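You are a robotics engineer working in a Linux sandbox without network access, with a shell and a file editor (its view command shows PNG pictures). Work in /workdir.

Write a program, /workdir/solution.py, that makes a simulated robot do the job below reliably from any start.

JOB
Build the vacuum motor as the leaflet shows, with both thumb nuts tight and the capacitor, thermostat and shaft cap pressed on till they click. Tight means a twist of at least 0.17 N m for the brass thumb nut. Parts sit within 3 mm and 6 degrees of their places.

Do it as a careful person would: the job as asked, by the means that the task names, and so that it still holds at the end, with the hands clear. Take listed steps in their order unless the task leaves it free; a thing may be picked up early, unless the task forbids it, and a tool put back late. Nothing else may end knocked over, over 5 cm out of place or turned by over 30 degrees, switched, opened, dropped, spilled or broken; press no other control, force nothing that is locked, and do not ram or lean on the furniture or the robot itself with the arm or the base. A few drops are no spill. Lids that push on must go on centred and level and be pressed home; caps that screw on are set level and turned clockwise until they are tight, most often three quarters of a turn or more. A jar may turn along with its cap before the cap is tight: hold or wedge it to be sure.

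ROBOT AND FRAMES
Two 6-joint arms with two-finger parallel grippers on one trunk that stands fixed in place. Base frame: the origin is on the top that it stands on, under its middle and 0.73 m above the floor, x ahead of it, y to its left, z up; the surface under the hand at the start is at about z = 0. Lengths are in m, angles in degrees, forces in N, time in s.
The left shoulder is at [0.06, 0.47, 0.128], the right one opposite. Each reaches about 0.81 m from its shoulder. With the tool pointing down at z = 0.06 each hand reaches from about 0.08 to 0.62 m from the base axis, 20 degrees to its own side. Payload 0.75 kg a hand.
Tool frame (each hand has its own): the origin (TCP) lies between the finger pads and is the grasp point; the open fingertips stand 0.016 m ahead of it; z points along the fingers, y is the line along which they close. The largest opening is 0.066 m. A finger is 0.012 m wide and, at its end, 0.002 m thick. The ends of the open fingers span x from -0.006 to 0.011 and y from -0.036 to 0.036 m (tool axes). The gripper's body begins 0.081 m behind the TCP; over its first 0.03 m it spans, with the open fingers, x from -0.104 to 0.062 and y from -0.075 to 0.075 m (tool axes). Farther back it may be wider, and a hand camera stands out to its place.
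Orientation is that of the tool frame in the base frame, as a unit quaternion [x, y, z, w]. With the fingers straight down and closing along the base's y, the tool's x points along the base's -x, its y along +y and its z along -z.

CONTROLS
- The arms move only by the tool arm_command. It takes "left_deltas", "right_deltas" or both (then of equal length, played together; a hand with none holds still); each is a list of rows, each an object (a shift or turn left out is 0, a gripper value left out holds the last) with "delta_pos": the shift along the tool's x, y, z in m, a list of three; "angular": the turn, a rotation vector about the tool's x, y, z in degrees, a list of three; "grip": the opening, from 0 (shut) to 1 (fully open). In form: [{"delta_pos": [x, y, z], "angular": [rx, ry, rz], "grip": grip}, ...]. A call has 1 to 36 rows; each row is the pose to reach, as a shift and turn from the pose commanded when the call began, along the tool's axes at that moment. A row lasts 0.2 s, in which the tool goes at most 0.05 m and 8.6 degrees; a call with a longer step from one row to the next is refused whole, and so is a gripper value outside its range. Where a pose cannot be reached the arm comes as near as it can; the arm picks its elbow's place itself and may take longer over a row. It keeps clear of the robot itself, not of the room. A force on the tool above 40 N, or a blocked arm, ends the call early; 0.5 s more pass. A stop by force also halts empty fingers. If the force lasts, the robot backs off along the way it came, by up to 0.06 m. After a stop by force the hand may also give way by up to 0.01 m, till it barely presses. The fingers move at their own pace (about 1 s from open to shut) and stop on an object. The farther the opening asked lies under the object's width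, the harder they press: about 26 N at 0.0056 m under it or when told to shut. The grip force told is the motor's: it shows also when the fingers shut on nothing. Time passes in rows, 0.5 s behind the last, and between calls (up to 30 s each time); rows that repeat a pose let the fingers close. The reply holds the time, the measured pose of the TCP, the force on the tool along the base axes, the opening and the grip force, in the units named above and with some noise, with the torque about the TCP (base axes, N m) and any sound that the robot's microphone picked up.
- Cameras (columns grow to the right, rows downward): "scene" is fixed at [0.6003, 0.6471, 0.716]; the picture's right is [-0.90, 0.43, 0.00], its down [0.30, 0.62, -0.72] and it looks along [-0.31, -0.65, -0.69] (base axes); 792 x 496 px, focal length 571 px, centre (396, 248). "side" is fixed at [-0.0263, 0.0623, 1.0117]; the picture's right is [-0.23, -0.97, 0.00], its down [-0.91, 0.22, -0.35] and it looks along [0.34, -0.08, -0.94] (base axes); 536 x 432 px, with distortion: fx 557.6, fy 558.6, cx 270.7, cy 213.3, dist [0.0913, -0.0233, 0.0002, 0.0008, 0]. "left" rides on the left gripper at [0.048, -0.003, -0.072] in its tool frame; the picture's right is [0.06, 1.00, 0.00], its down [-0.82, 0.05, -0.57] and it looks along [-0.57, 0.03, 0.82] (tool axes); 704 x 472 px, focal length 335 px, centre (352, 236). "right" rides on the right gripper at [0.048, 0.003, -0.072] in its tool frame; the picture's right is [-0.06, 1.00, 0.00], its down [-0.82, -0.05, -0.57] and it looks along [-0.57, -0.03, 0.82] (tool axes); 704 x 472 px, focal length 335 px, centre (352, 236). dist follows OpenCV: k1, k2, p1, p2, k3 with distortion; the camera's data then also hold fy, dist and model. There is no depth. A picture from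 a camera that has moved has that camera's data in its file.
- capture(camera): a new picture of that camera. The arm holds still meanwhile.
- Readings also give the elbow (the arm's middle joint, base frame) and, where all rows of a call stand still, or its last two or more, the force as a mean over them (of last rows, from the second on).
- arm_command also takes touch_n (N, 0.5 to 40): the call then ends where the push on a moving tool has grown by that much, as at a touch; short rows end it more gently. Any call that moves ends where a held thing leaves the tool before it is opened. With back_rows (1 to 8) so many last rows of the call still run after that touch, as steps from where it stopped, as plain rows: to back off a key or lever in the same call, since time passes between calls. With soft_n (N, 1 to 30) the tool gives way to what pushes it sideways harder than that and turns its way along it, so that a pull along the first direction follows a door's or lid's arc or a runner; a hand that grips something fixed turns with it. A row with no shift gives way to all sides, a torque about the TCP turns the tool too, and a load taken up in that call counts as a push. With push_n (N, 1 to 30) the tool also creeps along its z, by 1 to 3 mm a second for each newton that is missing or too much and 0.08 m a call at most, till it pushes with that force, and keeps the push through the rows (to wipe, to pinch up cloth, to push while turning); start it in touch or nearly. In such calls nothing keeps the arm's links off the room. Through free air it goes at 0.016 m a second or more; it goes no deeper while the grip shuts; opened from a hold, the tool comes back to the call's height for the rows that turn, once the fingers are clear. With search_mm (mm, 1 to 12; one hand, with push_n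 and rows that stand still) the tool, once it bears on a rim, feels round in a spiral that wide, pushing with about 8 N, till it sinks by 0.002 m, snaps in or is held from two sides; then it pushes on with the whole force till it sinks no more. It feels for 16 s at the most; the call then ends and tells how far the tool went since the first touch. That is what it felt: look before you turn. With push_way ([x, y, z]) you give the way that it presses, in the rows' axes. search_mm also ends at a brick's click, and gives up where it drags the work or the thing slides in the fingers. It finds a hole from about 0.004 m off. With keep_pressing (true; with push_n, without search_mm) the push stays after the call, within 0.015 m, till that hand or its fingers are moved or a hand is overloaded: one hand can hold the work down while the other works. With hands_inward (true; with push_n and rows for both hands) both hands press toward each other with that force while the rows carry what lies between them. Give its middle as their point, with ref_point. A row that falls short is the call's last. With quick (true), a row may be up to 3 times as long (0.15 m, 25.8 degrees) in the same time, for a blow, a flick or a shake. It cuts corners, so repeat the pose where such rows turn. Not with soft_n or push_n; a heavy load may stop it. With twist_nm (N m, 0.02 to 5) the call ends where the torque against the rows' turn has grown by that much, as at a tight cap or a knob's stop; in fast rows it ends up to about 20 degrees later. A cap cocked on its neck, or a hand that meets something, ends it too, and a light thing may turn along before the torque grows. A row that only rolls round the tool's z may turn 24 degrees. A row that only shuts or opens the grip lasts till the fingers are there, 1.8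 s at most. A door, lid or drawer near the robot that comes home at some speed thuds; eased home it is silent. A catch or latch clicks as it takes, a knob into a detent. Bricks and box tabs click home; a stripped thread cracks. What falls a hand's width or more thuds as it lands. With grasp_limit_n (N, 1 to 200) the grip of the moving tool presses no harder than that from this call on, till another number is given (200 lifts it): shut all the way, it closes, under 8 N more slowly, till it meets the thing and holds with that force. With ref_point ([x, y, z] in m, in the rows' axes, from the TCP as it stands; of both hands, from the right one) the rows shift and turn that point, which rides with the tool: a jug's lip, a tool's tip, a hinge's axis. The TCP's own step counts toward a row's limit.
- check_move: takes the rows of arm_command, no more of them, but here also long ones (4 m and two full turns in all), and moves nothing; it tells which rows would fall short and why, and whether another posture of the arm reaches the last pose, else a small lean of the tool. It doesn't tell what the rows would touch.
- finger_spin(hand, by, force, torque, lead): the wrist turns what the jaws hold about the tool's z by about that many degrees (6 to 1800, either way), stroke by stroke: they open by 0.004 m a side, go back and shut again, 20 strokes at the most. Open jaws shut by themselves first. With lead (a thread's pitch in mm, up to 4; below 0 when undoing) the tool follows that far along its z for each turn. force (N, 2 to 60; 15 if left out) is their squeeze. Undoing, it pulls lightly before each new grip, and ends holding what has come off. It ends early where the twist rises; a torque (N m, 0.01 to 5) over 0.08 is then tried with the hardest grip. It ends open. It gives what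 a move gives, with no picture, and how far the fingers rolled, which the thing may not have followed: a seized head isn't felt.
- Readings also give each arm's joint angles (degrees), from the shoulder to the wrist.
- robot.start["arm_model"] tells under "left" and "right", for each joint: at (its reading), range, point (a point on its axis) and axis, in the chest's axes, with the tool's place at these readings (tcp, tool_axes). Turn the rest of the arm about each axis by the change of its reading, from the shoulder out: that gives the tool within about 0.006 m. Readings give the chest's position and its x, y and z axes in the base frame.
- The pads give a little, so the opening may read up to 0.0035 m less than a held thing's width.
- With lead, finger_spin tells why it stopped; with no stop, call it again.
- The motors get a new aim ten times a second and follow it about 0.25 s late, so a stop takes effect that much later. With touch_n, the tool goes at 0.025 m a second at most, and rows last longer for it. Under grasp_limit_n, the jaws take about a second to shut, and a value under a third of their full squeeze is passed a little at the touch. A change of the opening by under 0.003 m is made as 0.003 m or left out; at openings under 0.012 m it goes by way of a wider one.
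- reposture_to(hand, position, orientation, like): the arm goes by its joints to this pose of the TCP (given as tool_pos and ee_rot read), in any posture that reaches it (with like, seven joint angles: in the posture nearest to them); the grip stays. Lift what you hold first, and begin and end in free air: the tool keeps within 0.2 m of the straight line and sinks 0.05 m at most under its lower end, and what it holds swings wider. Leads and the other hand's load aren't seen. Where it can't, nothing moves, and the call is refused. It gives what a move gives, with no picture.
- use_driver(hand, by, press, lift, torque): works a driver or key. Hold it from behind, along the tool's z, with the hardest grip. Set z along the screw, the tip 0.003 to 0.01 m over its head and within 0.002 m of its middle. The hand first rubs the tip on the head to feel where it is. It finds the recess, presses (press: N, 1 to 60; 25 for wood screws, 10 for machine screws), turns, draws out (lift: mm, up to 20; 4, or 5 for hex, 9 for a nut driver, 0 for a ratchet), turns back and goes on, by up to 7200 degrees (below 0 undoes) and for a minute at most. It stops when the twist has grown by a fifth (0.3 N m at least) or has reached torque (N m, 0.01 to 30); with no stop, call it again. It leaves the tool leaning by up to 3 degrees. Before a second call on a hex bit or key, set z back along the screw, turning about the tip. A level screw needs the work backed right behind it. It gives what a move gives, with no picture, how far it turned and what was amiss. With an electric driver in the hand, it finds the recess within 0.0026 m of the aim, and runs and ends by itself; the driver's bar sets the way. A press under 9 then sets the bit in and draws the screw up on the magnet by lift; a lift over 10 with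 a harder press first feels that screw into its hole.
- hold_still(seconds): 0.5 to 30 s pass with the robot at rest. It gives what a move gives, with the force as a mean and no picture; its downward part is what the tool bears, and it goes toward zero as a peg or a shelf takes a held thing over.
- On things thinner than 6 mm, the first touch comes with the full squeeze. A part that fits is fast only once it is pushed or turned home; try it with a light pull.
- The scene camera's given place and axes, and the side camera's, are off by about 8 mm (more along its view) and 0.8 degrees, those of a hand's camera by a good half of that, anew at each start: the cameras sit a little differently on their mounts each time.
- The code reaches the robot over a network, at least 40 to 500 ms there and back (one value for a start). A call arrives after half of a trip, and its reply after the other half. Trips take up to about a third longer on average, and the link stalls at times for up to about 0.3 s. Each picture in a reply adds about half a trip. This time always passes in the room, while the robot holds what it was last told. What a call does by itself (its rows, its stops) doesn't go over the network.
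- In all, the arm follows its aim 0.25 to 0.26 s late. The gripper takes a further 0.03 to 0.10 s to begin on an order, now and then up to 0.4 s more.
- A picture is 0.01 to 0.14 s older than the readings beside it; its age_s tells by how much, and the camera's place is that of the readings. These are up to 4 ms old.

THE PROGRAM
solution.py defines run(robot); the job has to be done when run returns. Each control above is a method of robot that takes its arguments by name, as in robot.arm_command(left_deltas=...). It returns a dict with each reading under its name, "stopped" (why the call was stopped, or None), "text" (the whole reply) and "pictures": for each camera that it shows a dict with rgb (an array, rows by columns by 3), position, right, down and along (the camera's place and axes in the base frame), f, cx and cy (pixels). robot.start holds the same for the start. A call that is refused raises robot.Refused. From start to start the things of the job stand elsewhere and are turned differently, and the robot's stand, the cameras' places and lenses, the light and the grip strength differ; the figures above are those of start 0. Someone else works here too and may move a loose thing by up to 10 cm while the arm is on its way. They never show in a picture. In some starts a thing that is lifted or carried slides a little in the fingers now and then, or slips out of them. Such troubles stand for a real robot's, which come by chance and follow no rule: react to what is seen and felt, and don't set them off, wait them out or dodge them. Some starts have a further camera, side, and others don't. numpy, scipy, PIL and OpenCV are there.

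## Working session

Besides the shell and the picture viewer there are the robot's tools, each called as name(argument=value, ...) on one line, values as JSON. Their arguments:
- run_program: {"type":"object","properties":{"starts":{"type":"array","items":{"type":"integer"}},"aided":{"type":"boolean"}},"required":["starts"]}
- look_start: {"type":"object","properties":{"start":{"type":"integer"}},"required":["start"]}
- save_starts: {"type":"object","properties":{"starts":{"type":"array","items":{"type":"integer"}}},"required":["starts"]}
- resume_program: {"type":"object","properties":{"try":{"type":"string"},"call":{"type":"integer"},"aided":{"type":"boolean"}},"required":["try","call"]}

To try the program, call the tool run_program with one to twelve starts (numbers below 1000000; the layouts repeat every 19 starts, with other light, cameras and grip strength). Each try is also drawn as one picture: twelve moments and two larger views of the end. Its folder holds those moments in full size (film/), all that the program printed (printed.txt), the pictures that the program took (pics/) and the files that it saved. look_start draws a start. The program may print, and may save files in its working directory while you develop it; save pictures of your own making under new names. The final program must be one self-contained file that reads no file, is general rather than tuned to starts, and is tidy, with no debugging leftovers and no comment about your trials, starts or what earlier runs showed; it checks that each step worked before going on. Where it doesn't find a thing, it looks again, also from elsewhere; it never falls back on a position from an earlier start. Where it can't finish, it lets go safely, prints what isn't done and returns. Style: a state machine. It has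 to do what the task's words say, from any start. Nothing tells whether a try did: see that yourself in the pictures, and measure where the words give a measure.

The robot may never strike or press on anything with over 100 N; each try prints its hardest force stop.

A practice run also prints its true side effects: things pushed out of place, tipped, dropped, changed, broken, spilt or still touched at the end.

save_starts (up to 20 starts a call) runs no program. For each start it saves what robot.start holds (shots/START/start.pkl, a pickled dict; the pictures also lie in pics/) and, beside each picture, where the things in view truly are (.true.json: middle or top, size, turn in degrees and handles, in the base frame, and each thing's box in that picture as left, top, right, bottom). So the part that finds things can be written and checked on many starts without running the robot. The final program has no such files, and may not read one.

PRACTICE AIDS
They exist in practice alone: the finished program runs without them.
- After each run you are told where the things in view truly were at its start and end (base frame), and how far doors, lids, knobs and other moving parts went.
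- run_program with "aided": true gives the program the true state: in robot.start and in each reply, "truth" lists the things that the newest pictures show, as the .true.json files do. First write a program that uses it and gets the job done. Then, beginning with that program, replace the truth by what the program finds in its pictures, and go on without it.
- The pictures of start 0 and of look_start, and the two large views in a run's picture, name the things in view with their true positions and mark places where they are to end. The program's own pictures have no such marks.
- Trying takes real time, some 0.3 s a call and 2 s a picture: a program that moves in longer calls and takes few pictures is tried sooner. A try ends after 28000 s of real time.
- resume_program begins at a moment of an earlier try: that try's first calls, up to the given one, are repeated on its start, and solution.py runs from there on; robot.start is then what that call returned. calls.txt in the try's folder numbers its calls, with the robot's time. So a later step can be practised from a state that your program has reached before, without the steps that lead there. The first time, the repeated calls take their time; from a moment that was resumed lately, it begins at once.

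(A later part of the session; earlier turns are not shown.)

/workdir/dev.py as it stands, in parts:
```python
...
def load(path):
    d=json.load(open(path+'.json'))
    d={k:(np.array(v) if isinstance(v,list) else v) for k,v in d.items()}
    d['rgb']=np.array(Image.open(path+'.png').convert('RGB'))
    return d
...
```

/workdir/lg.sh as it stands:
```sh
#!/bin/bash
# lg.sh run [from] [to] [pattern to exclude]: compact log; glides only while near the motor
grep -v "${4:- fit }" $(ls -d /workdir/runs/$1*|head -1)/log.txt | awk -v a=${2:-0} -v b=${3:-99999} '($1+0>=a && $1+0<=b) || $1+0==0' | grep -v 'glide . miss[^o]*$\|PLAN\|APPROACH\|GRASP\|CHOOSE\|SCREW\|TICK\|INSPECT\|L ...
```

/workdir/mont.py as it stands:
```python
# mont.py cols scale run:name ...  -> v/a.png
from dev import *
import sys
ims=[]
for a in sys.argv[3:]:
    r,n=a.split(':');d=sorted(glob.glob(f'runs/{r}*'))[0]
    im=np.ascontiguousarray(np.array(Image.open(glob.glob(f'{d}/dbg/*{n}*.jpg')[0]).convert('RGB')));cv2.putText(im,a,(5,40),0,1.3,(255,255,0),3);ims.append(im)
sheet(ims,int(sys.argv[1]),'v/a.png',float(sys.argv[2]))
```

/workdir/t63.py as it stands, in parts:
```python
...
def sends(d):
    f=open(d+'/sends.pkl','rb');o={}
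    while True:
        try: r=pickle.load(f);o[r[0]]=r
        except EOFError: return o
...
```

View /workdir/v/a.png

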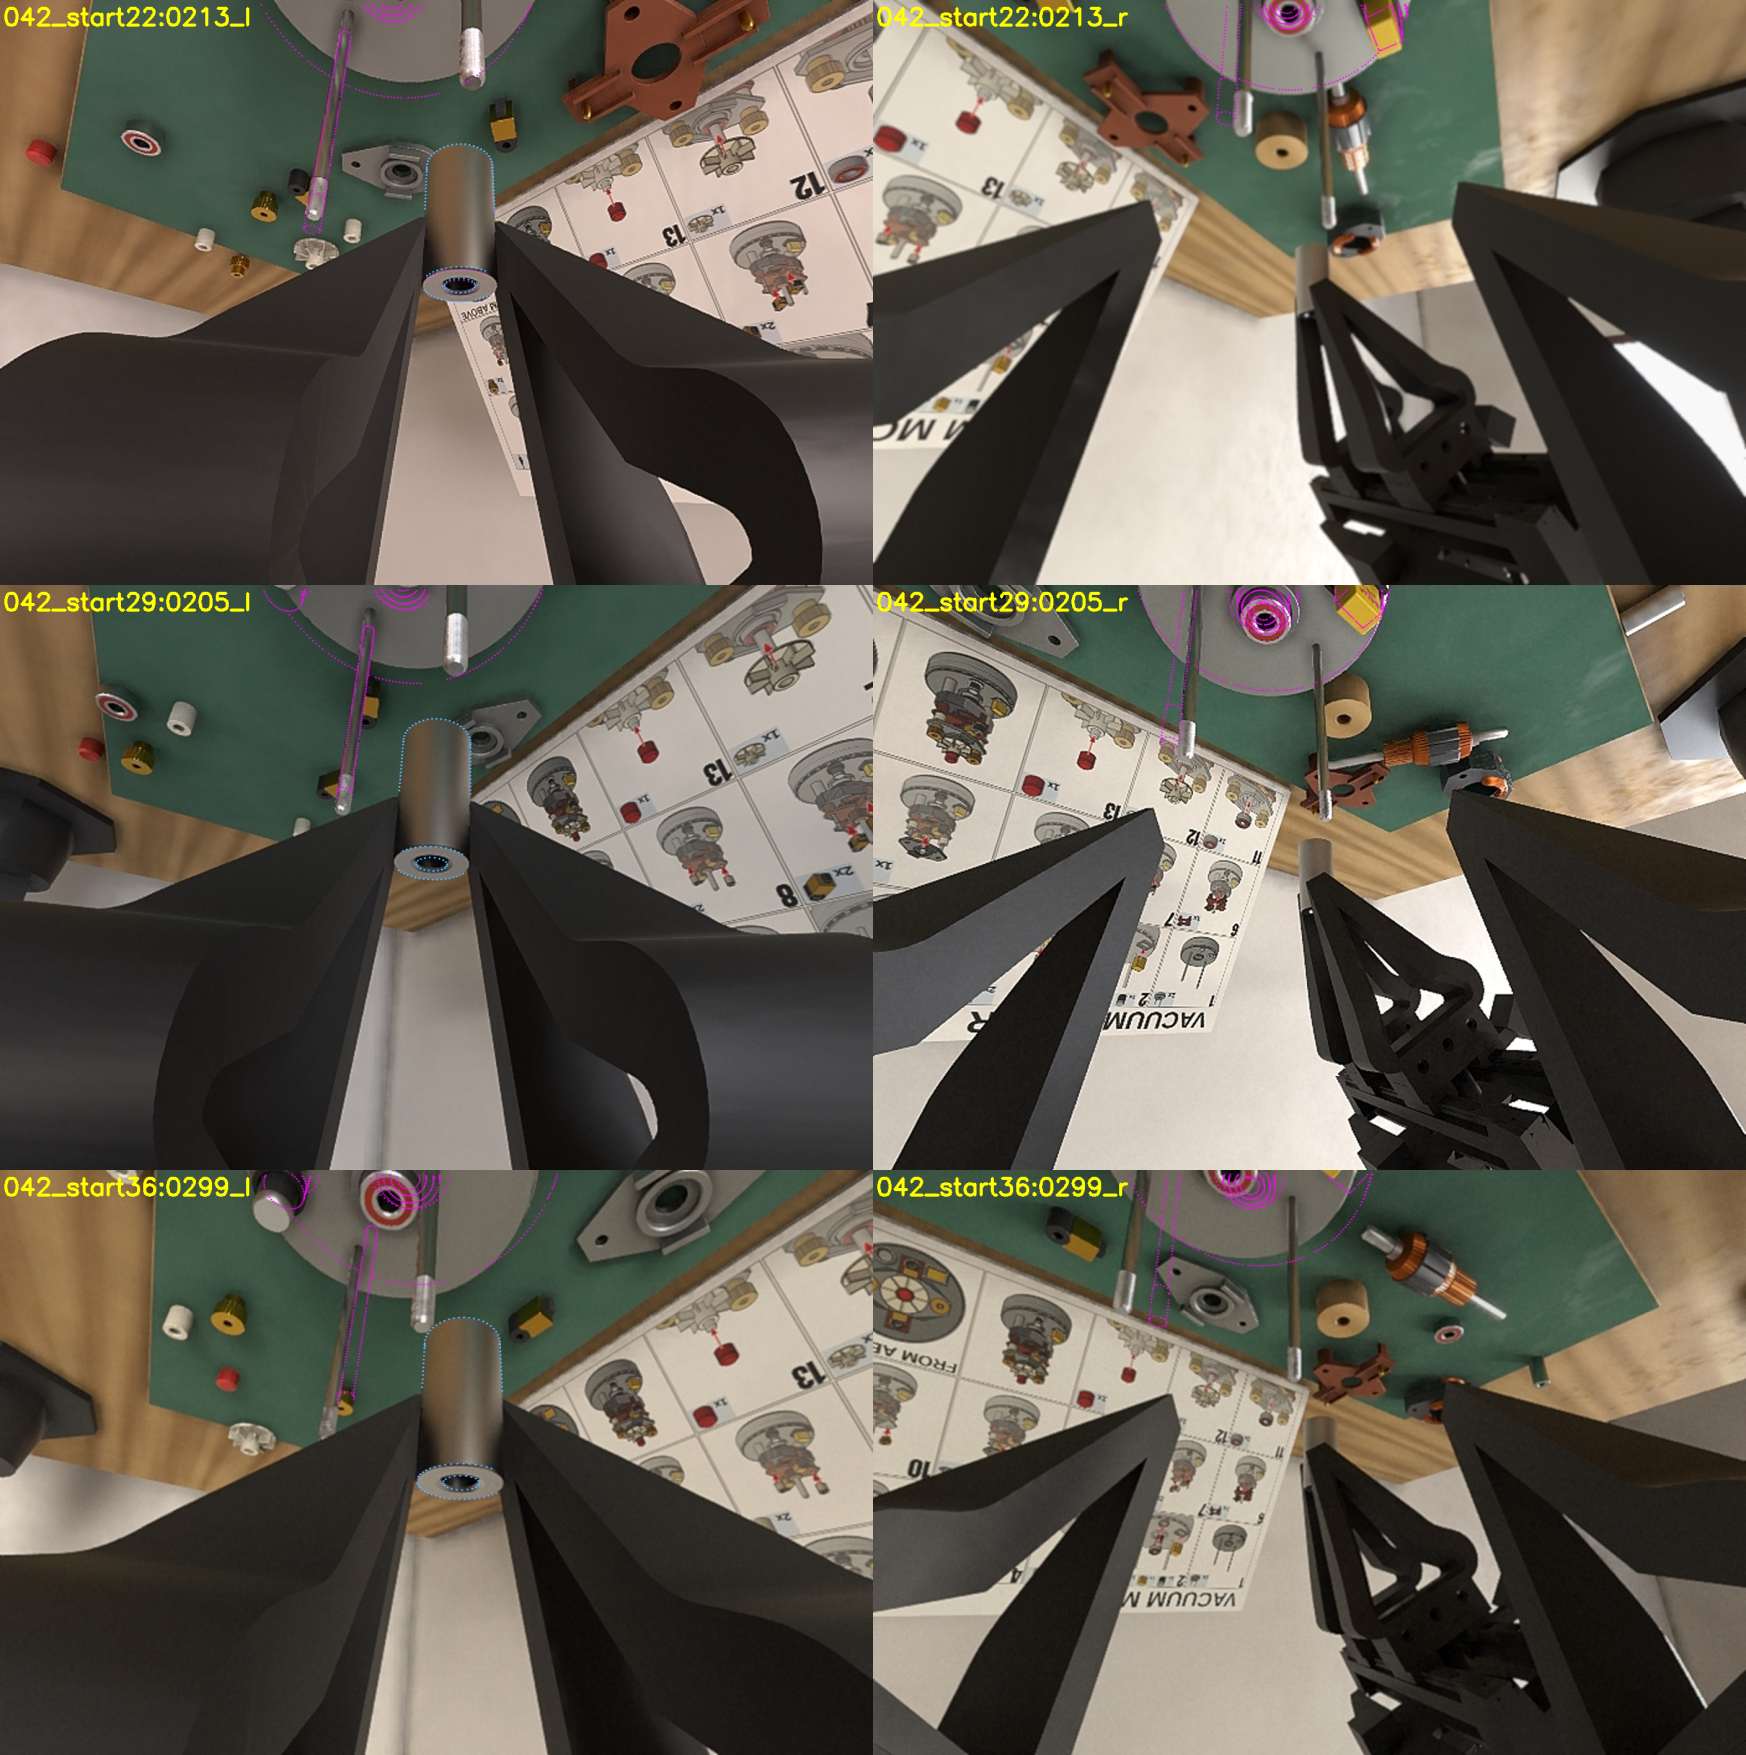

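```bash
cd /workdir && python3 mont.py 2 0.62 042_start29:0957_l 042_start29:0957_r 042_start21:0602_l 042_start27:0773_l; W=150 ./lg.sh 042_start29 795 945 | grep -v "CENTRE" | cut -c1-150 | tail -n +2 | head -30; echo; W=150 ./lg.sh 042_start35 1205 1344 | grep -v "CENTRE\|CHECK\|WATCH" | cut -c1-130 | tail -n +2 | head -24
```

```text
810 1386s stroke sw118 2236 tips[-0.1 0.6 2.6] w20.5 tw 3 4 9 17 21 1 21 26 13 2 29 28
814 1390s SHOWS l True 0.68 shown 1.00 [0.7 0. -0.5] [-0.4 -0.2 -0.]
815 1390s SHOWS r True 0.69 shown 1.00 [-0.1 0.6 -0.1] [-0.4 -0. -0.]
815 1390s move right lean 10 (0, 17, 90, 22) cost 1.3 goal
820 1399s seen thumb nut q1.52 lead 0.77 n0 at [408. -292.6 21.2] moved [0.2 0.5 -0.5] 1deg tilt 1 
825 1406s gripped miss [-0.3 -1.4 0.1] w21.0
827 1408s CHECK held [0.9 0.1 0.5] [0.4 0.2 -0.] w21.0 
827 1408s BRING thumb nut cpu227 10:56 159MB
830 1418s INSERT thumb nut cpu227 10:56 159MB
832 1418s CHECK held [1. 0.1 0.4] [0.5 0.2 -0.] w21.0 
832 1418s WATCH [0.1 -0. 20.] [0.5 -0.4 0.1] play [-0.1 -0.4 -0.1] [0. -0. 0.2] held [0.8 0.1 0.8] [0.5 0.1 0.]
833 1421s off [0.6 -0.3 12.6] [0.2 -0.3 0.1] F[9.5, 20.1, 6.1] w20.8 
835 1421s CHECK held [0.8 0.1 0.7] [0.6 0.1 -0.] w20.8 
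835 1421s WATCH [0.3 0. 12.4] [0.2 -0.2 0.1] play [-0.1 -0.4 -0.1] [0. -0. 0.2] held [0.7 0.1 0.8] [0.7 0.1 -0.]
836 1424s off [-0. -0.1 3.7] [-0.1 -0.1 0.2] F[10.9, 21.2, 6.7] w20.8 
837 1426s off [0.4 0.2 -4.1] [0.2 0.1 0.3] F[9.7, 19.9, 6.3] w20.8 
838 1427s off [0.2 -0.1 -5.8] [0.1 -0.3 -0.1] F[10.8, 19.3, 7.6] w20.8 
842 1431s off [-5.3 -0.6 -13.2] [1. 9.1 -0.] F[-9.2, -18.1, -7.1] w27.8 
845 1434s off [-4.5 0.7 -13.1] [0.9 9.5 -0.2] F[-8.0, -16.6, -6.0] w27.8 
848 1437s off [-4.4 0.6 -13.3] [0.8 9. -0.1] F[10.3, 22.0, 5.3] w27.8 
851 1441s off [-5.5 0.9 -16.4] [0.6 10. -0.3] F[-7.7, -16.8, -6.6] w27.8 
859 1455s ! arm_command None ['heard: thud']
859 1455s TROUBLE the nut is not between the fingers
859 1455s RECOVER thumb nut cpu233 10:57 159MB
867 1470s SEARCH thumb nut cpu234 10:58 159MB
899 1506s move right lean -140 (0, 17, 90, 22) cost 4.7 [257. -108. 23.]
903 1528s seen thumb nut q1.21 lead 1.01 n0 at [309.1 -69. 22.5] moved [-1. 0.8 -0.1] 1deg tilt 179 
908 1536s gripped miss [1.8 -0.4 0.] w20.5
910 1538s CHECK held [-1. 0. -1.1] [-0. -0.3 -0.] w20.5 
910 1538s PUT_DOWN thumb nut cpu251 10:58 165MB

1213 2069s TROUBLE the nut is not between the fingers
1213 2069s RECOVER thumb nut cpu395 11:11 252MB
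1219 2079s SEARCH thumb nut cpu395 11:11 252MB
1251 2114s move right lean 10 (0, 17, 90, 22) cost 1.3 [256. 0. 12.]
1255 2126s seen thumb nut q1.51 lead 0.40 n0 at [277.2 -331.6 24.3] moved [0.9 1. 0.9] 1deg tilt 1 
1260 2134s gripped miss [0.5 0.3 0.2] w20.7
1262 2137s PUT_DOWN thumb nut cpu405 11:12 184MB
1269 2153s move left lean 10 (0, 17, 90, 22) cost 1.8 goal
1274 2164s seen thumb nut q1.56 lead 0.80 n0 at [256.2 -1.6 21.9] moved [-0.6 -2.8 -0.5] 1deg tilt 1 
1279 2171s gripped miss [0.4 -0.5 0.] w20.7
1281 2173s BRING thumb nut cpu407 11:12 192MB
1284 2186s INSERT thumb nut cpu408 11:12 192MB
1287 2189s off [0.2 1.4 10.2] [-0.1 -0.2 1.] F[-3.3, 2.1, 5.3] w20.7 
1290 2192s off [-0.6 0.4 10.] [-0.2 -0.6 1.1] F[14.2, -15.9, 10.1] w20.7 
1291 2194s off [0. 0.3 9.9] [-0.4 -1.3 1.] F[6.5, -6.8, 18.7] w20.7 
1292 2195s off [0.5 0.2 9.8] [0.1 -0.3 0.8] F[-8.7, 10.8, -1.0] w20.7 
1293 2196s off [0.2 0.2 9.6] [-0.2 -0.6 0.7] F[14.2, -15.8, 11.8] w20.7 
1294 2198s off [0.3 0.5 9.8] [-0.5 -1.9 0.6] F[11.7, -11.8, 15.5] w20.7 
1295 2200s off [0.1 0.2 10.2] [-0. -0.5 0.5] F[-11.0, 13.5, -4.6] w20.7 
1296 2201s off [0.1 0.3 10.2] [-0.1 -0.7 0.7] F[-4.5, 6.6, 10.4] w20.7 
1297 2203s off [0.2 0.2 10.] [-0.4 -1.5 0.8] F[9.5, -8.9, 17.2] w20.7 
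1298 2204s off [0.5 0.1 10.3] [0.2 -0. 0.8] F[-12.2, 15.6, -3.4] w20.7 
1301 2207s off [0.1 0.1 9.5] [-0.3 -0.6 1.] F[13.0, -14.7, 11.5] w20.7 
1302 2209s off [2.3 0.7 2.6] [-0.1 -0.9 1.] F[2.7, -2.7, 17.7] w20.7 
```

View /workdir/v/a.png

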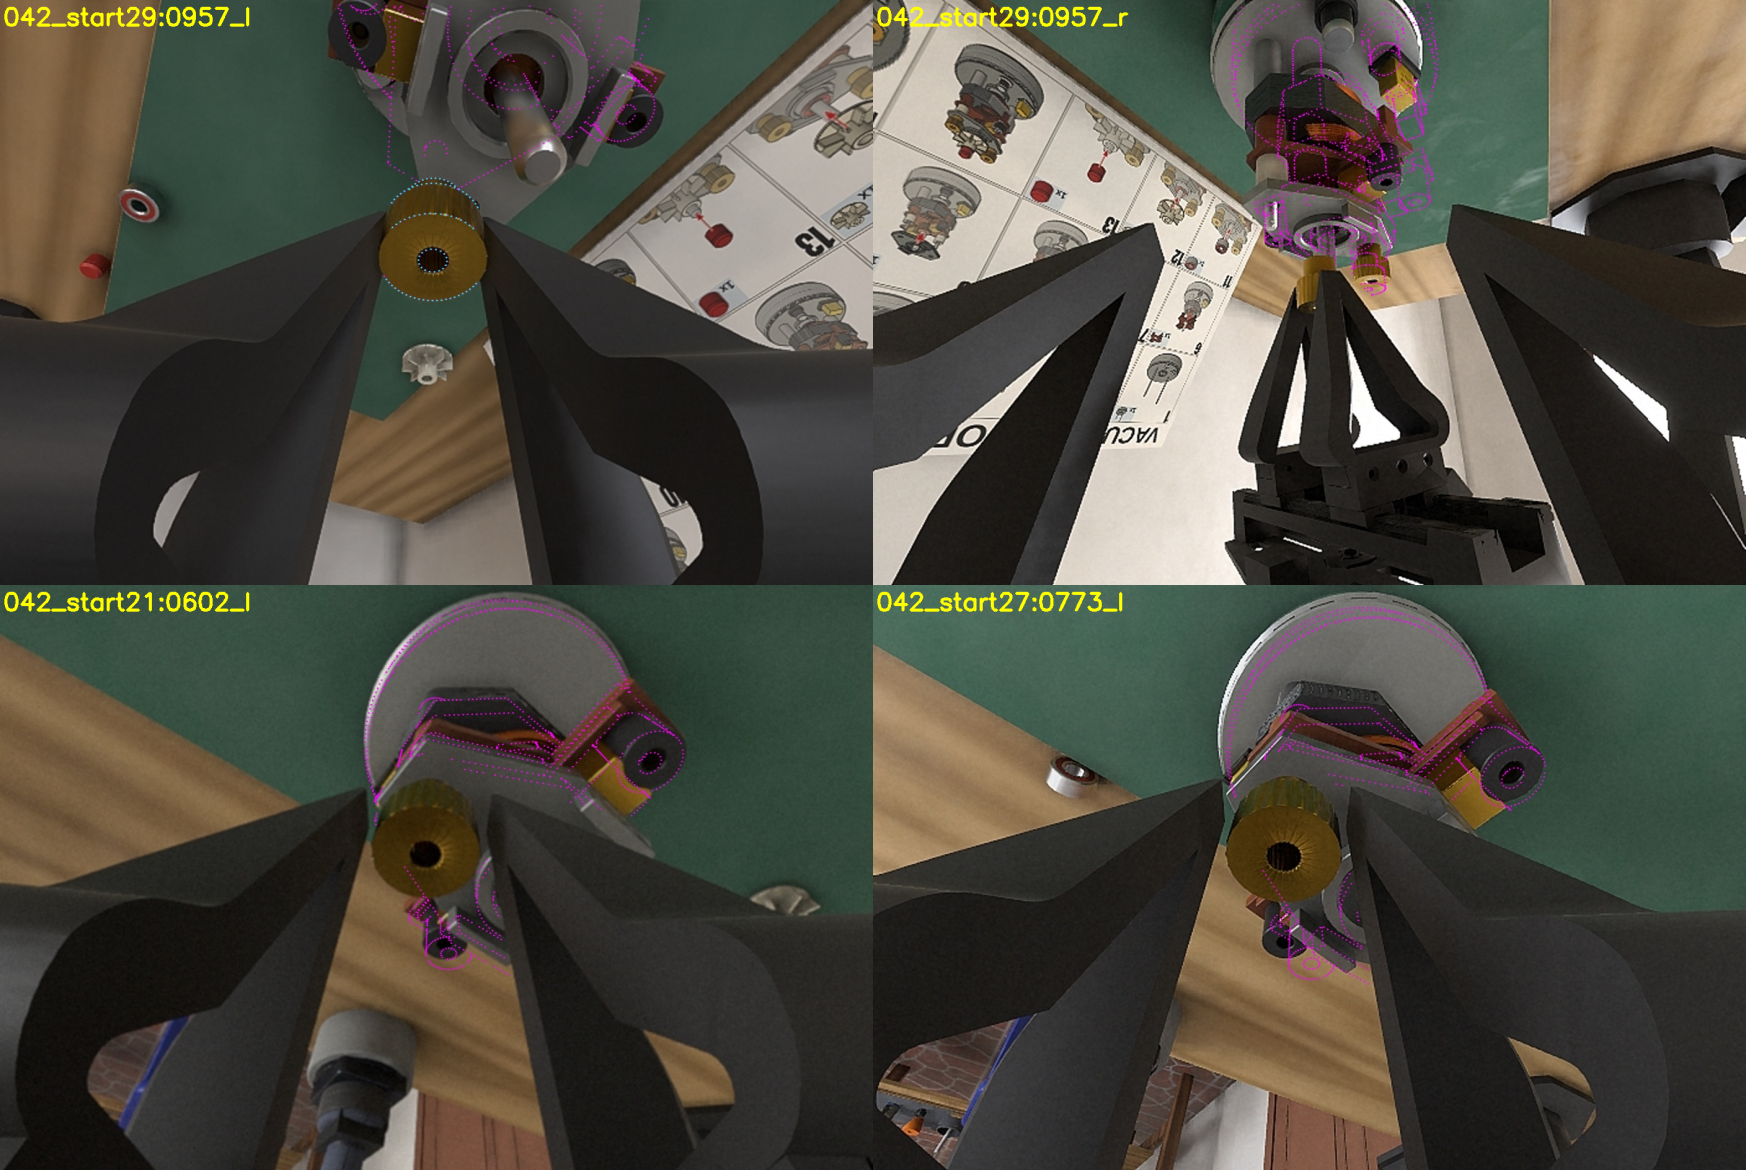

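```bash
cd /workdir && cat > t61.py <<'E'
import pickle,sys,numpy as np,glob
np.set_printoptions(precision=1,suppress=True,linewidth=200)
d=glob.glob(f'runs/{sys.argv[1]}*')[0];lo,hi=map(int,sys.argv[2:4])
f=open(d+'/sends.pkl','rb')
while True:
    try: n,name,q0,a0,aims,q,lag,F,M,t,out=pickle.load(f)
    except EOFError: break
    if lo<=n<=hi: print(n,name[0],len(aims),'q',q,'defl',aims[-1]-q,'lag',lag[:5],F,M[2])
E
python3 t61.py 042_start27 757 773; echo; python3 t61.py 042_start29 837 859; echo;  python3 t61.py 042_start21 587 601
```

```text
757 l 5 q [-59.   27.7  58.4  -0.2  87.7  -1.2] defl [ 0.  -0.5 -1.  -0.3  0.2 -0. ] lag [ 0.   0.2 -0.4  0.   0.2] [4.5, -6.5, 4.8] 0.0
758 l 3 q [-58.9  27.2  59.5  -0.4  86.6  -1. ] defl [ 0.4 -1.5 -0.9 -0.4  0.4  0.2] lag [ 0.   0.2 -0.4  0.   0.2] [10.5, -18.8, 4.9] 0.06
759 l 1 q [-58.9  27.2  59.4  -0.4  86.6  -1. ] defl [ 0.  -1.  -0.9  0.   0.2 -0. ] lag [ 0.   0.2 -0.4  0.   0.2] [5.1, -8.0, 0.5] 0.01
760 l 1 q [-58.9  27.2  59.5  -0.4  86.6  -1. ] defl [ 0.  -0.9 -1.   0.   0.2 -0. ] lag [ 0.   0.2 -0.4  0.   0.2] [3.7, -6.8, 0.1] 0.01
762 l 6 q [-58.8  34.7  47.2  -0.4  99.9  -0.9] defl [ 0.3  0.3 -1.8 -0.3  0.7  0.2] lag [ 0.   0.1 -0.1  0.   0.1] [-8.8, 15.1, -5.2] 0.02
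763 l 1 q [-58.8  35.   46.6  -0.4 100.2  -0.9] defl [ 0.1 -1.1 -0.4 -0.1 -0.1  0. ] lag [ 0.1  0.3 -0.5 -0.1  0.3] [-5.3, 10.2, -5.1] 0.0
765 l 4 q [-58.9  34.9  46.5  -0.4 100.2 -31.4] defl [ 0.1 -1.1 -0.3 -0.1 -0.  -0.6] lag [ 0.1  0.3 -0.5 -0.1  0.3] [6.3, -10.1, 5.1] -0.04
766 l 7 q [-57.9  34.9  46.8  -0.  100.6  85.5] defl [-0.8 -1.  -0.5 -0.4 -0.5  0.5] lag [ 0.1  0.3 -0.5 -0.1  0.3] [-4.3, 8.2, 0.2] 0.06
767 l 8 q [-57.9  34.7  47.3  -0.2 100.2 -31.6] defl [-0.8 -0.9 -1.1 -0.3 -0.1 -0.4] lag [ 0.1  0.3 -0.5 -0.1  0.3] [8.2, -7.8, 6.2] -0.03
768 l 7 q [-57.8  34.9  47.1  -0.  100.3  85.5] defl [-0.9 -1.  -0.9 -0.5 -0.2  0.5] lag [ 0.1  0.3 -0.5 -0.1  0.3] [-0.4, 3.8, 0.0] 0.04
769 l 8 q [-57.8  34.7  47.5  -0.1  99.8 -31.5] defl [-0.9 -0.9 -1.3 -0.4  0.4 -0.5] lag [ 0.1  0.3 -0.5 -0.1  0.3] [-4.3, 11.2, -3.9] -0.05
770 l 7 q [-58.   34.7  47.5  -0.  100.   85.5] defl [-0.7 -0.9 -1.3 -0.4  0.1  0.5] lag [ 0.1  0.3 -0.5 -0.1  0.3] [1.4, 0.0, 0.2] 0.02
771 l 1 q [-58.   34.3  48.3   0.   99.3  85.8] defl [ 0.1 -0.4 -1.8 -0.1  1.  -0.2] lag [ 0.1  0.3 -0.5 -0.1  0.3] [11.1, -17.6, 8.0] -0.03
772 l 1 q [-58.   34.4  48.2  -0.1  99.5  85.8] defl [ 0.  -0.5 -1.7 -0.   0.8 -0.3] lag [ 0.1  0.3 -0.5 -0.1  0.3] [6.5, -11.4, 3.5] -0.06

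837 r 4 q [64.1 33.7 47.4  1.  88.1  2.8] defl [-0.  -2.3  0.2 -0.1 -0.3  0.1] lag [-0. -0.  0. -0.  0.] [9.7, 19.9, 6.3] -0.01
838 r 3 q [64.2 33.2 48.7  0.8 87.1  3.2] defl [ 0.3 -1.9 -0.2 -0.2 -0.1 -0.2] lag [-0. -0.  0. -0.  0.] [10.8, 19.3, 7.6] 0.06
839 r 1 q [64.2 33.1 48.8  0.8 87.   3.2] defl [ 0.  -1.2 -0.6 -0.   0.  -0. ] lag [-0. -0.  0. -0.  0.] [-7.4, -12.1, -11.9] -0.03
840 r 1 q [64.2 33.1 48.4  1.  87.3  3.2] defl [ 0.  -1.2 -0.3 -0.3 -0.2 -0.1] lag [-0. -0.  0. -0.  0.] [-5.1, -10.0, -5.8] -0.01
842 r 7 q [ 63.5  45.6  27.1   2.3 105.5   2.7] defl [-0.1  0.3 -2.3  0.1  1.1 -0.2] lag [-0. -0.  0. -0.  0.] [-9.2, -18.1, -7.1] -0.05
843 r 1 q [ 63.5  45.6  25.9   2.2 106.3   2.5] defl [ 0.1 -1.1  0.   0.  -0.4  0.1] lag [ 0.1  0.3 -0.6 -0.1  0.4] [-8.8, -16.5, -6.7] 0.04
845 r 4 q [ 63.9  47.5  23.4   2.  107.6   3. ] defl [ 0.3 -1.2  0.5 -0.3 -0.5  0. ] lag [ 0.1  0.3 -0.6 -0.1  0.4] [-8.0, -16.6, -6.0] 0.02
846 r 1 q [ 63.8  48.3  22.3   2.  108.3   3.1] defl [ 0.1 -2.4  0.8 -0.1 -0.8 -0.1] lag [ 0.  -0.3  0.3 -0.1 -0.1] [7.0, 14.2, 2.3] 0.01
848 r 5 q [ 63.8  46.3  25.7   2.  106.    2.9] defl [-0.1 -2.3 -0.4 -0.   0.3 -0.1] lag [ 0.  -0.2  0.3 -0.1 -0.1] [10.3, 22.0, 5.3] -0.04
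849 r 1 q [ 63.8  45.7  25.9   1.9 105.8   2.9] defl [ 0.  -0.9 -0.7 -0.   0.4 -0.1] lag [ 0.  -0.1 -0.  -0.1  0.2] [-3.6, -7.7, -1.8] 0.0
851 r 5 q [ 64.   47.7  23.7   1.6 107.6   3.1] defl [ 0.1 -1.8  1.6 -0.  -1.1 -0.1] lag [ 0.  -0.1 -0.  -0.1  0.2] [-7.7, -16.8, -6.6] 0.04
852 r 1 q [ 64.1  47.8  23.8   1.6 107.5   3.1] defl [-0.1 -2.1  0.1  0.  -0.2 -0.1] lag [-0.1 -0.7  0.7  0.  -0.4] [-3.3, -5.7, -5.7] -0.05
854 r 6 q [ 63.5  47.4  24.9   1.8 107.1 -78.8] defl [ 0.5 -1.7 -1.  -0.1  0.2 -1.2] lag [-0.1 -0.7  0.7  0.  -0.4] [11.7, 20.5, 5.6] -0.13
855 r 6 q [ 64.   47.   23.6   1.6 107.7  25.7] defl [ 0.  -1.3  0.4 -0.  -0.4  0.3] lag [-0.1 -0.7  0.7  0.  -0.4] [2.0, 4.2, 2.0] 0.09
856 r 7 q [ 63.5  47.2  24.5   1.7 107.6 -78.9] defl [ 0.5 -1.5 -0.6 -0.  -0.3 -1.1] lag [-0.1 -0.7  0.7  0.  -0.4] [2.5, 3.8, 1.0] -0.17
857 r 6 q [ 63.6  47.   23.5   1.7 107.7 -60. ] defl [ 0.4 -1.4  0.5 -0.1 -0.4  0.3] lag [-0.1 -0.7  0.7  0.  -0.4] [-0.9, -4.3, -1.4] -0.03
858 r 5 q [ 63.8  47.1  23.6   1.6 107.4  25.7] defl [ 0.2 -1.4  0.4 -0.  -0.1  0.3] lag [-0.1 -0.7  0.7  0.  -0.4] [7.1, 15.1, 10.3] 0.03
859 r 7 q [ 63.7  47.   24.1   1.6 107.5 -79.7] defl [ 0.3 -1.3 -0.2 -0.  -0.2 -0.3] lag [-0.1 -0.7  0.7  0.  -0.4] [1.3, 1.9, 0.3] -0.01

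587 l 3 q [-54.2  11.3  82.8   3.   80.8  -2.5] defl [-0.1 -1.8 -0.1  0.3 -0.2 -0.1] lag [-0.  -0.2  0.1  0.1  0.1] [7.3, -10.8, 2.2] 0.06
588 l 1 q [-54.2  11.3  82.7   3.   80.8  -2.6] defl [-0.  -1.1 -0.5  0.1  0.1  0. ] lag [-0.  -0.2  0.1  0.1  0.1] [2.8, -3.7, 0.6] 0.0
589 l 1 q [-54.2  11.3  82.7   3.   80.8  -2.6] defl [-0.  -1.1 -0.5  0.1  0.1  0. ] lag [-0.  -0.2  0.1  0.1  0.1] [2.9, -4.7, 1.2] 0.02
591 l 6 q [-54.4  15.6  77.7   3.2  87.7  -2.7] defl [-0.2 -0.4 -0.9  0.4  0.4 -0.3] lag [-0.  -0.2  0.   0.1  0.1] [-5.4, 9.0, -4.5] -0.03
592 l 1 q [-54.4  15.7  77.6   3.3  87.6  -2.7] defl [ 0.  -1.2 -0.4  0.1  0.2 -0.1] lag [-0.  -0.2  0.1  0.1  0.1] [2.8, -4.9, 2.3] 0.01
594 l 3 q [-54.3  15.8  77.5   3.3  87.7 -15.3] defl [-0.1 -1.3 -0.3  0.1  0.1 -1.7] lag [-0.  -0.2  0.1  0.1  0.1] [2.7, -3.8, 0.1] -0.24
595 l 7 q [-54.2  15.7  77.6   3.1  88.3  94.7] defl [-0.1 -1.2 -0.4  0.3 -0.5  0.3] lag [-0.  -0.2  0.1  0.1  0.1] [1.1, -2.3, 4.2] 0.08
596 l 8 q [-53.8  15.6  77.7   3.5  87.7 -16.6] defl [-0.5 -1.1 -0.5 -0.1  0.1 -0.4] lag [-0.  -0.2  0.1  0.1  0.1] [1.4, 0.4, -0.7] -0.03
597 l 7 q [-54.1  15.5  77.9   3.4  88.   94.6] defl [-0.3 -1.  -0.7 -0.  -0.2  0.4] lag [-0.  -0.2  0.1  0.1  0.1] [-3.5, 6.3, 0.0] 0.01
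598 l 8 q [-53.9  15.6  77.8   3.5  87.7 -16.9] defl [-0.5 -1.1 -0.6 -0.1  0.1 -0.1] lag [-0.  -0.2  0.1  0.1  0.1] [1.0, 2.2, -0.6] 0.0
599 l 7 q [-54.   15.5  77.8   3.4  87.9  94.6] defl [-0.3 -1.  -0.6  0.  -0.1  0.4] lag [-0.  -0.2  0.1  0.1  0.1] [-2.8, 4.7, 0.0] 0.03
600 l 1 q [-54.   15.6  77.8   3.4  88.   94.7] defl [ 0.  -1.2 -0.4  0.1  0.  -0.2] lag [-0.  -0.2  0.1  0.1  0.1] [1.1, -0.1, 1.1] -0.03
601 l 1 q [-54.   15.5  77.9   3.4  87.9  94.8] defl [-0.  -1.1 -0.5  0.1  0.1 -0.2] lag [-0.  -0.2  0.1  0.1  0.1] [-2.4, 4.0, -3.8] -0.01
```

```bash
cd /workdir && python3 mont.py 2 0.62 042_start27:0761_l 042_start27:0764_l 042_start21:0593_l 042_start29:0853_r; W=150 ./lg.sh 042_start27 745 760 NOTHING | tail -n +2 | tail -22
```

```text
752 1382s fit l n1 0.63 shown 0.61 d [-0. -0. -0.2]
752 1382s CHECK held [-0.5 0. 1.7] [-0.3 3.3 0.] w20.3 
752 1382s fit l n15 0.65 shown 0.66 d [-1. 1.4 1.1]
752 1382s fit l n1 0.42 shown 1.00 d [-0.7 -0.6 1.7]
752 1382s fit r n15 0.62 shown 0.59 d [-0.4 0.7 -0.4]
752 1382s fit r n1 0.48 shown 1.00 d [0.1 0.2 -1.5]
752 1382s fit r n1 0.60 shown 1.00 d [0.4 0.3 0.1]
752 1382s WATCH [-3.7 2.2 19.1] [-0.3 -0.3 -0.6] play [-0.1 -0.5 -0.] [-0. -0. 0.4] held [-0.5 -0. 1.8] [-0.3 3.3 0.]
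753 1386s off [0. -1.7 8.4] [0.2 0. -0.8] F[-4.0, 5.7, -0.7] w20.3 
755 1386s fit l n1 0.62 shown 0.62 d [-0. 0.1 -0.2]
755 1386s fit l n1 0.64 shown 0.61 d [-0.2 0.1 -0.2]
755 1386s CHECK held [-0.6 -0. 1.9] [-0.4 3.3 0.] w20.3 
755 1386s fit l n15 0.64 shown 0.63 d [0.1 0.1 -0.]
755 1386s fit l n1 0.50 shown 1.00 d [-0.1 -0.2 1.]
755 1386s fit r n15 0.61 shown 0.57 d [-0.2 0.6 -0.9]
755 1386s fit r n1 0.41 shown 1.00 d [0.1 0.4 -1.3]
755 1386s fit r n1 0.56 shown 1.00 d [0.1 -0.5 0.4]
755 1386s WATCH [0.3 -1.6 7.4] [0.1 0. -0.8] play [-0.1 -0.6 0.1] [-0. 0. 0.4] held [-0.5 -0. 1.8] [-0.3 3.2 0.]
756 1389s off [-1. 0.7 3.8] [-0.1 -0. -0.7] F[10.7, -18.0, 5.1] w20.3 
757 1391s off [-0.6 -0.2 -5.3] [0.4 0.1 -0.7] F[4.5, -6.5, 4.8] w20.3 
758 1392s off [-0.4 -0.1 -6.5] [0.2 -0.4 -0.7] F[10.5, -18.8, 4.9] w20.3 
758 1392s CENTRE thumb nut cpu210 10:53 156MB
```

View /workdir/v/a.png

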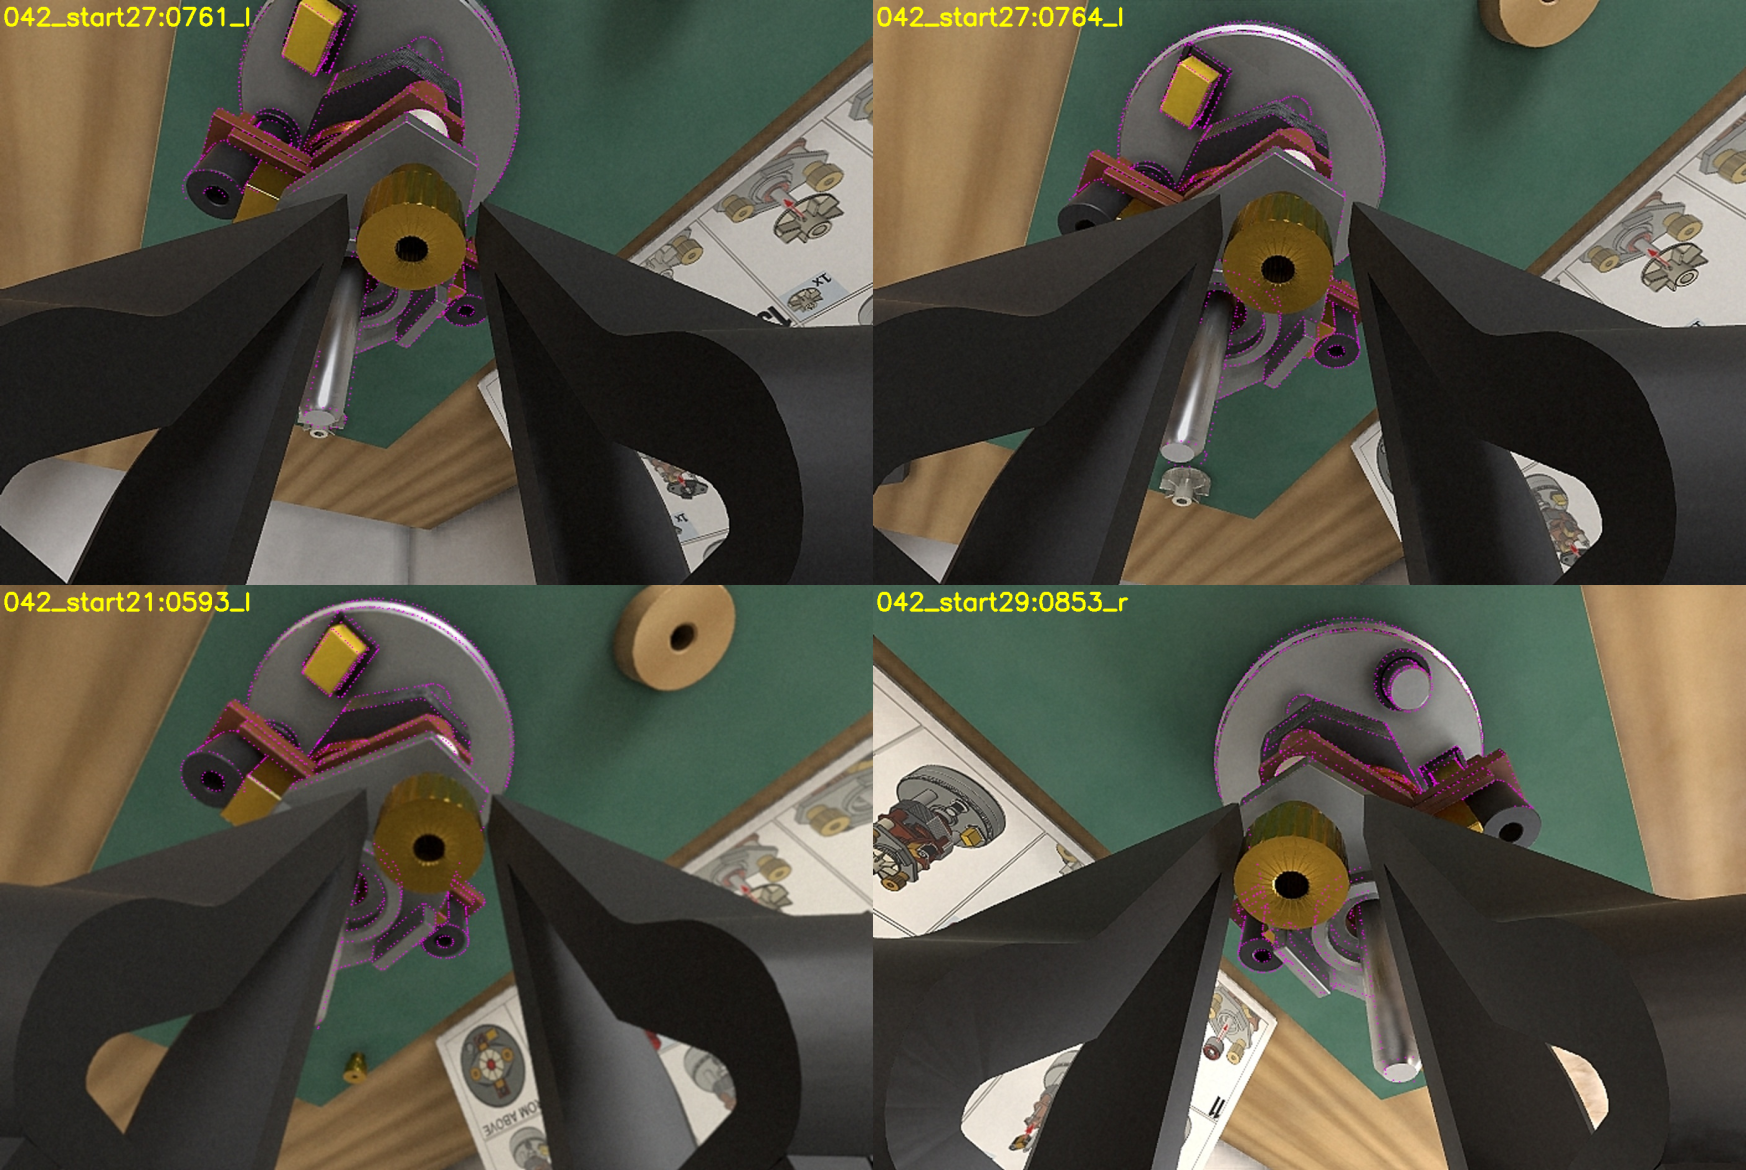

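```bash
cd /workdir && W=140 ./lg.sh 042_start27 176 205 | tail -n +2 | head -28; echo; W=140 ./lg.sh 042_start22 322 342 NOTHING | tail -n +2 | grep -v "fit r"; echo;  W=140 ./lg.sh 042_start32 515 528 | tail -n +2; python3 mont.py 2 0.62 042_start27:0187_l 042_start27:0188_r 042_start22:0336_l 042_start32:0527_ 2>&1 | tail -1; ls runs/042_start27/dbg | awk '$1+0>175 && $1+0<200' | tr '\n' ' '
```

```text
177 356s seen bearing q1.91 lead 0.20 n0 at [202.3 -81.6 11.3] moved [0.1 -0.6 -1.2] 3deg tilt 36 
182 364s gripped miss [1.8 -0.8 -0.1] w24.6
184 366s CHECK held [-1.8 -0.1 1.7] [-0. 1.9 0.] w24.6 
184 366s BRING bearing cpu80 10:37 181MB
189 389s INSERT bearing cpu81 10:38 181MB
191 389s CHECK held [-1.8 -0.1 1.6] [-0.1 2. 0.] w24.6 
191 389s WATCH [-1.8 3.3 15.6] [0.5 -0.5 -0.2] held [-1.8 -0.1 1.5] [-0.2 2. 0.]
192 392s off [1.4 -0. 7.6] [0.2 -0. -0.1] F[0.6, 1.7, 4.3] w24.6 
194 392s CHECK held [-1.9 -0.1 1.5] [-0.2 2.3 0.] w24.6 
194 392s WATCH [0.9 -0.4 8.6] [0.1 0.4 -0.2] held [-1.9 -0.1 1.5] [-0.2 2.3 0.]
195 395s off [-1.5 -0.1 4.2] [-0.2 0.1 -0.6] F[-0.1, 0.3, 2.6] w24.6 
196 397s off [-0.4 -0.4 -1.6] [-0.1 0.2 -0.3] F[-0.6, -0.1, 5.6] w24.6 
197 398s shove off [-0.7 -0.6 -1.7] [-0. 0.3 -0.1] F[-3.1, -5.1, 8.4] w24.6 
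198 400s off [-1.5 -0.7 11.1] [-0.3 0.3 0.1] F[0.0, 0.7, -7.3] w24.6 
199 401s off [-1.3 -1.2 3.9] [-0. 0. 0.1] F[-0.5, 0.7, 2.8] w24.6 
200 402s off [-0.6 0.1 -2.] [-0. -0. 0.1] F[-0.3, -1.2, 5.0] w24.6 
201 404s shove off [-0.8 -0.4 -1.8] [-0.1 0.2 0.2] F[-0.9, -1.2, 8.5] w24.6 
202 405s off [-0.9 1.2 11.9] [-0.3 0.1 0.3] F[1.9, 0.3, -6.5] w24.6 
203 407s off [0.7 -1.6 6.2] [-0.5 0.2 0.5] F[-1.3, -8.4, 1.5] w24.6 
204 409s off [-1.3 -0.3 -2.] [-0. 0.3 0.4] F[-1.3, 0.8, 6.9] w24.6 
205 410s shove off [-1.4 -0.4 -2.] [0.1 0.7 0.6] F[-2.3, -0.5, 8.9] w24.6 

324 619s seen steel spacer q1.35 lead 1.29 n0 at [216.8 500.6 15.8] moved [-0.2 0.7 -0.1] 0deg tilt 0 
329 626s gripped miss [-0.1 -0. -0.6] w14.5
331 628s fit l n1 0.63 shown 0.68 d [-0. -0.5 1.5]
331 628s fit l n1 0.63 shown 0.68 d [-0. -0.5 1.6]
331 628s CHECK held [1. -0. -0.4] [-0.1 -0.5 -0.] w14.5 
331 628s BRING steel spacer cpu108 10:41 180MB
334 641s INSERT steel spacer cpu108 10:42 180MB
336 641s fit l n1 0.30 shown 0.68 d [0. -0.1 0.5]
336 641s fit l n1 0.37 shown 0.69 d [0.1 -2.9 2.9]
336 641s TROUBLE the part is not in the fingers
336 641s RECOVER steel spacer cpu109 10:42 180MB
337 643s off [0.2 0.8 18.3] [-0.3 0.1 0.1] F[-0.4, 1.1, -2.7] w14.5 
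341 655s fit l n1 0.18 shown 0.68 d [0. -0.1 0.]
341 655s fit l n1 0.29 shown 0.74 d [0.4 -8.2 1.]
341 655s TROUBLE the part is not in the fingers
341 655s RECOVER steel spacer cpu109 10:42 180MB
342 662s off [-100.6 435.5 17.3] [0.3 0.3 -116.7] F[0.5, 0.1, -6.7] w14.5 

515 1080s shove off [0.1 -0.2 -0.3] [0.1 0.8 -0.1] F[5.8, 21.9, 7.1] w15.0 
516 1082s off [1.4 -0.4 10.3] [0.2 0. -0.1] F[-5.6, -20.3, -5.8] w15.0 
518 1082s CHECK held [0.3 4.5 5.4] [9.1 0.1 -0.6] w15.0 SLID
518 1082s WATCH [1.9 -2.6 14.5] [4.7 -1. 0.3] held [0.3 4.5 5.4] [9.1 0.1 -0.6]
519 1086s off [0.7 2.2 4.1] [-0.2 -0.1 -0.2] F[-6.6, -20.1, -6.0] w15.0 
520 1088s off [-0.3 -0. 0.4] [0.4 0.4 0.3] F[8.4, 24.2, 6.3] w15.0 
521 1090s off [0.8 -0.2 8.6] [0. 0.2 0.3] F[-6.6, -20.2, -6.9] w15.0 
522 1091s off [-2.5 -2.5 7.4] [0.3 0.6 0.3] F[0.3, 1.0, 4.5] w15.0 
523 1093s off [-0.6 0.1 -2.3] [0.3 0.2 -0.] F[4.8, 15.0, 5.5] w15.0 
524 1095s off [-1.8 -0.1 -4.7] [0.4 0.9 0.1] F[3.2, 15.1, 12.9] w15.0 
525 1097s off [0.2 -0.5 8.1] [-0.3 -0.2 -0.] F[-6.8, -20.3, -7.3] w15.0 
525 1097s INSERT brush cpu194 10:50 186MB
527 1097s TROUBLE the part is not in the fingers
527 1097s RECOVER brush cpu195 10:50 186MB
528 1100s off [0.9 -0.8 16.4] [-0.2 -0.1 -0.1] F[-7.2, -21.1, -7.2] w15.0 
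IndexError: list index out of range
0177_right.jpg 0184_right.jpg 0191_left.jpg 0191_right.jpg 0194_left.jpg 0194_right.jpg 
```

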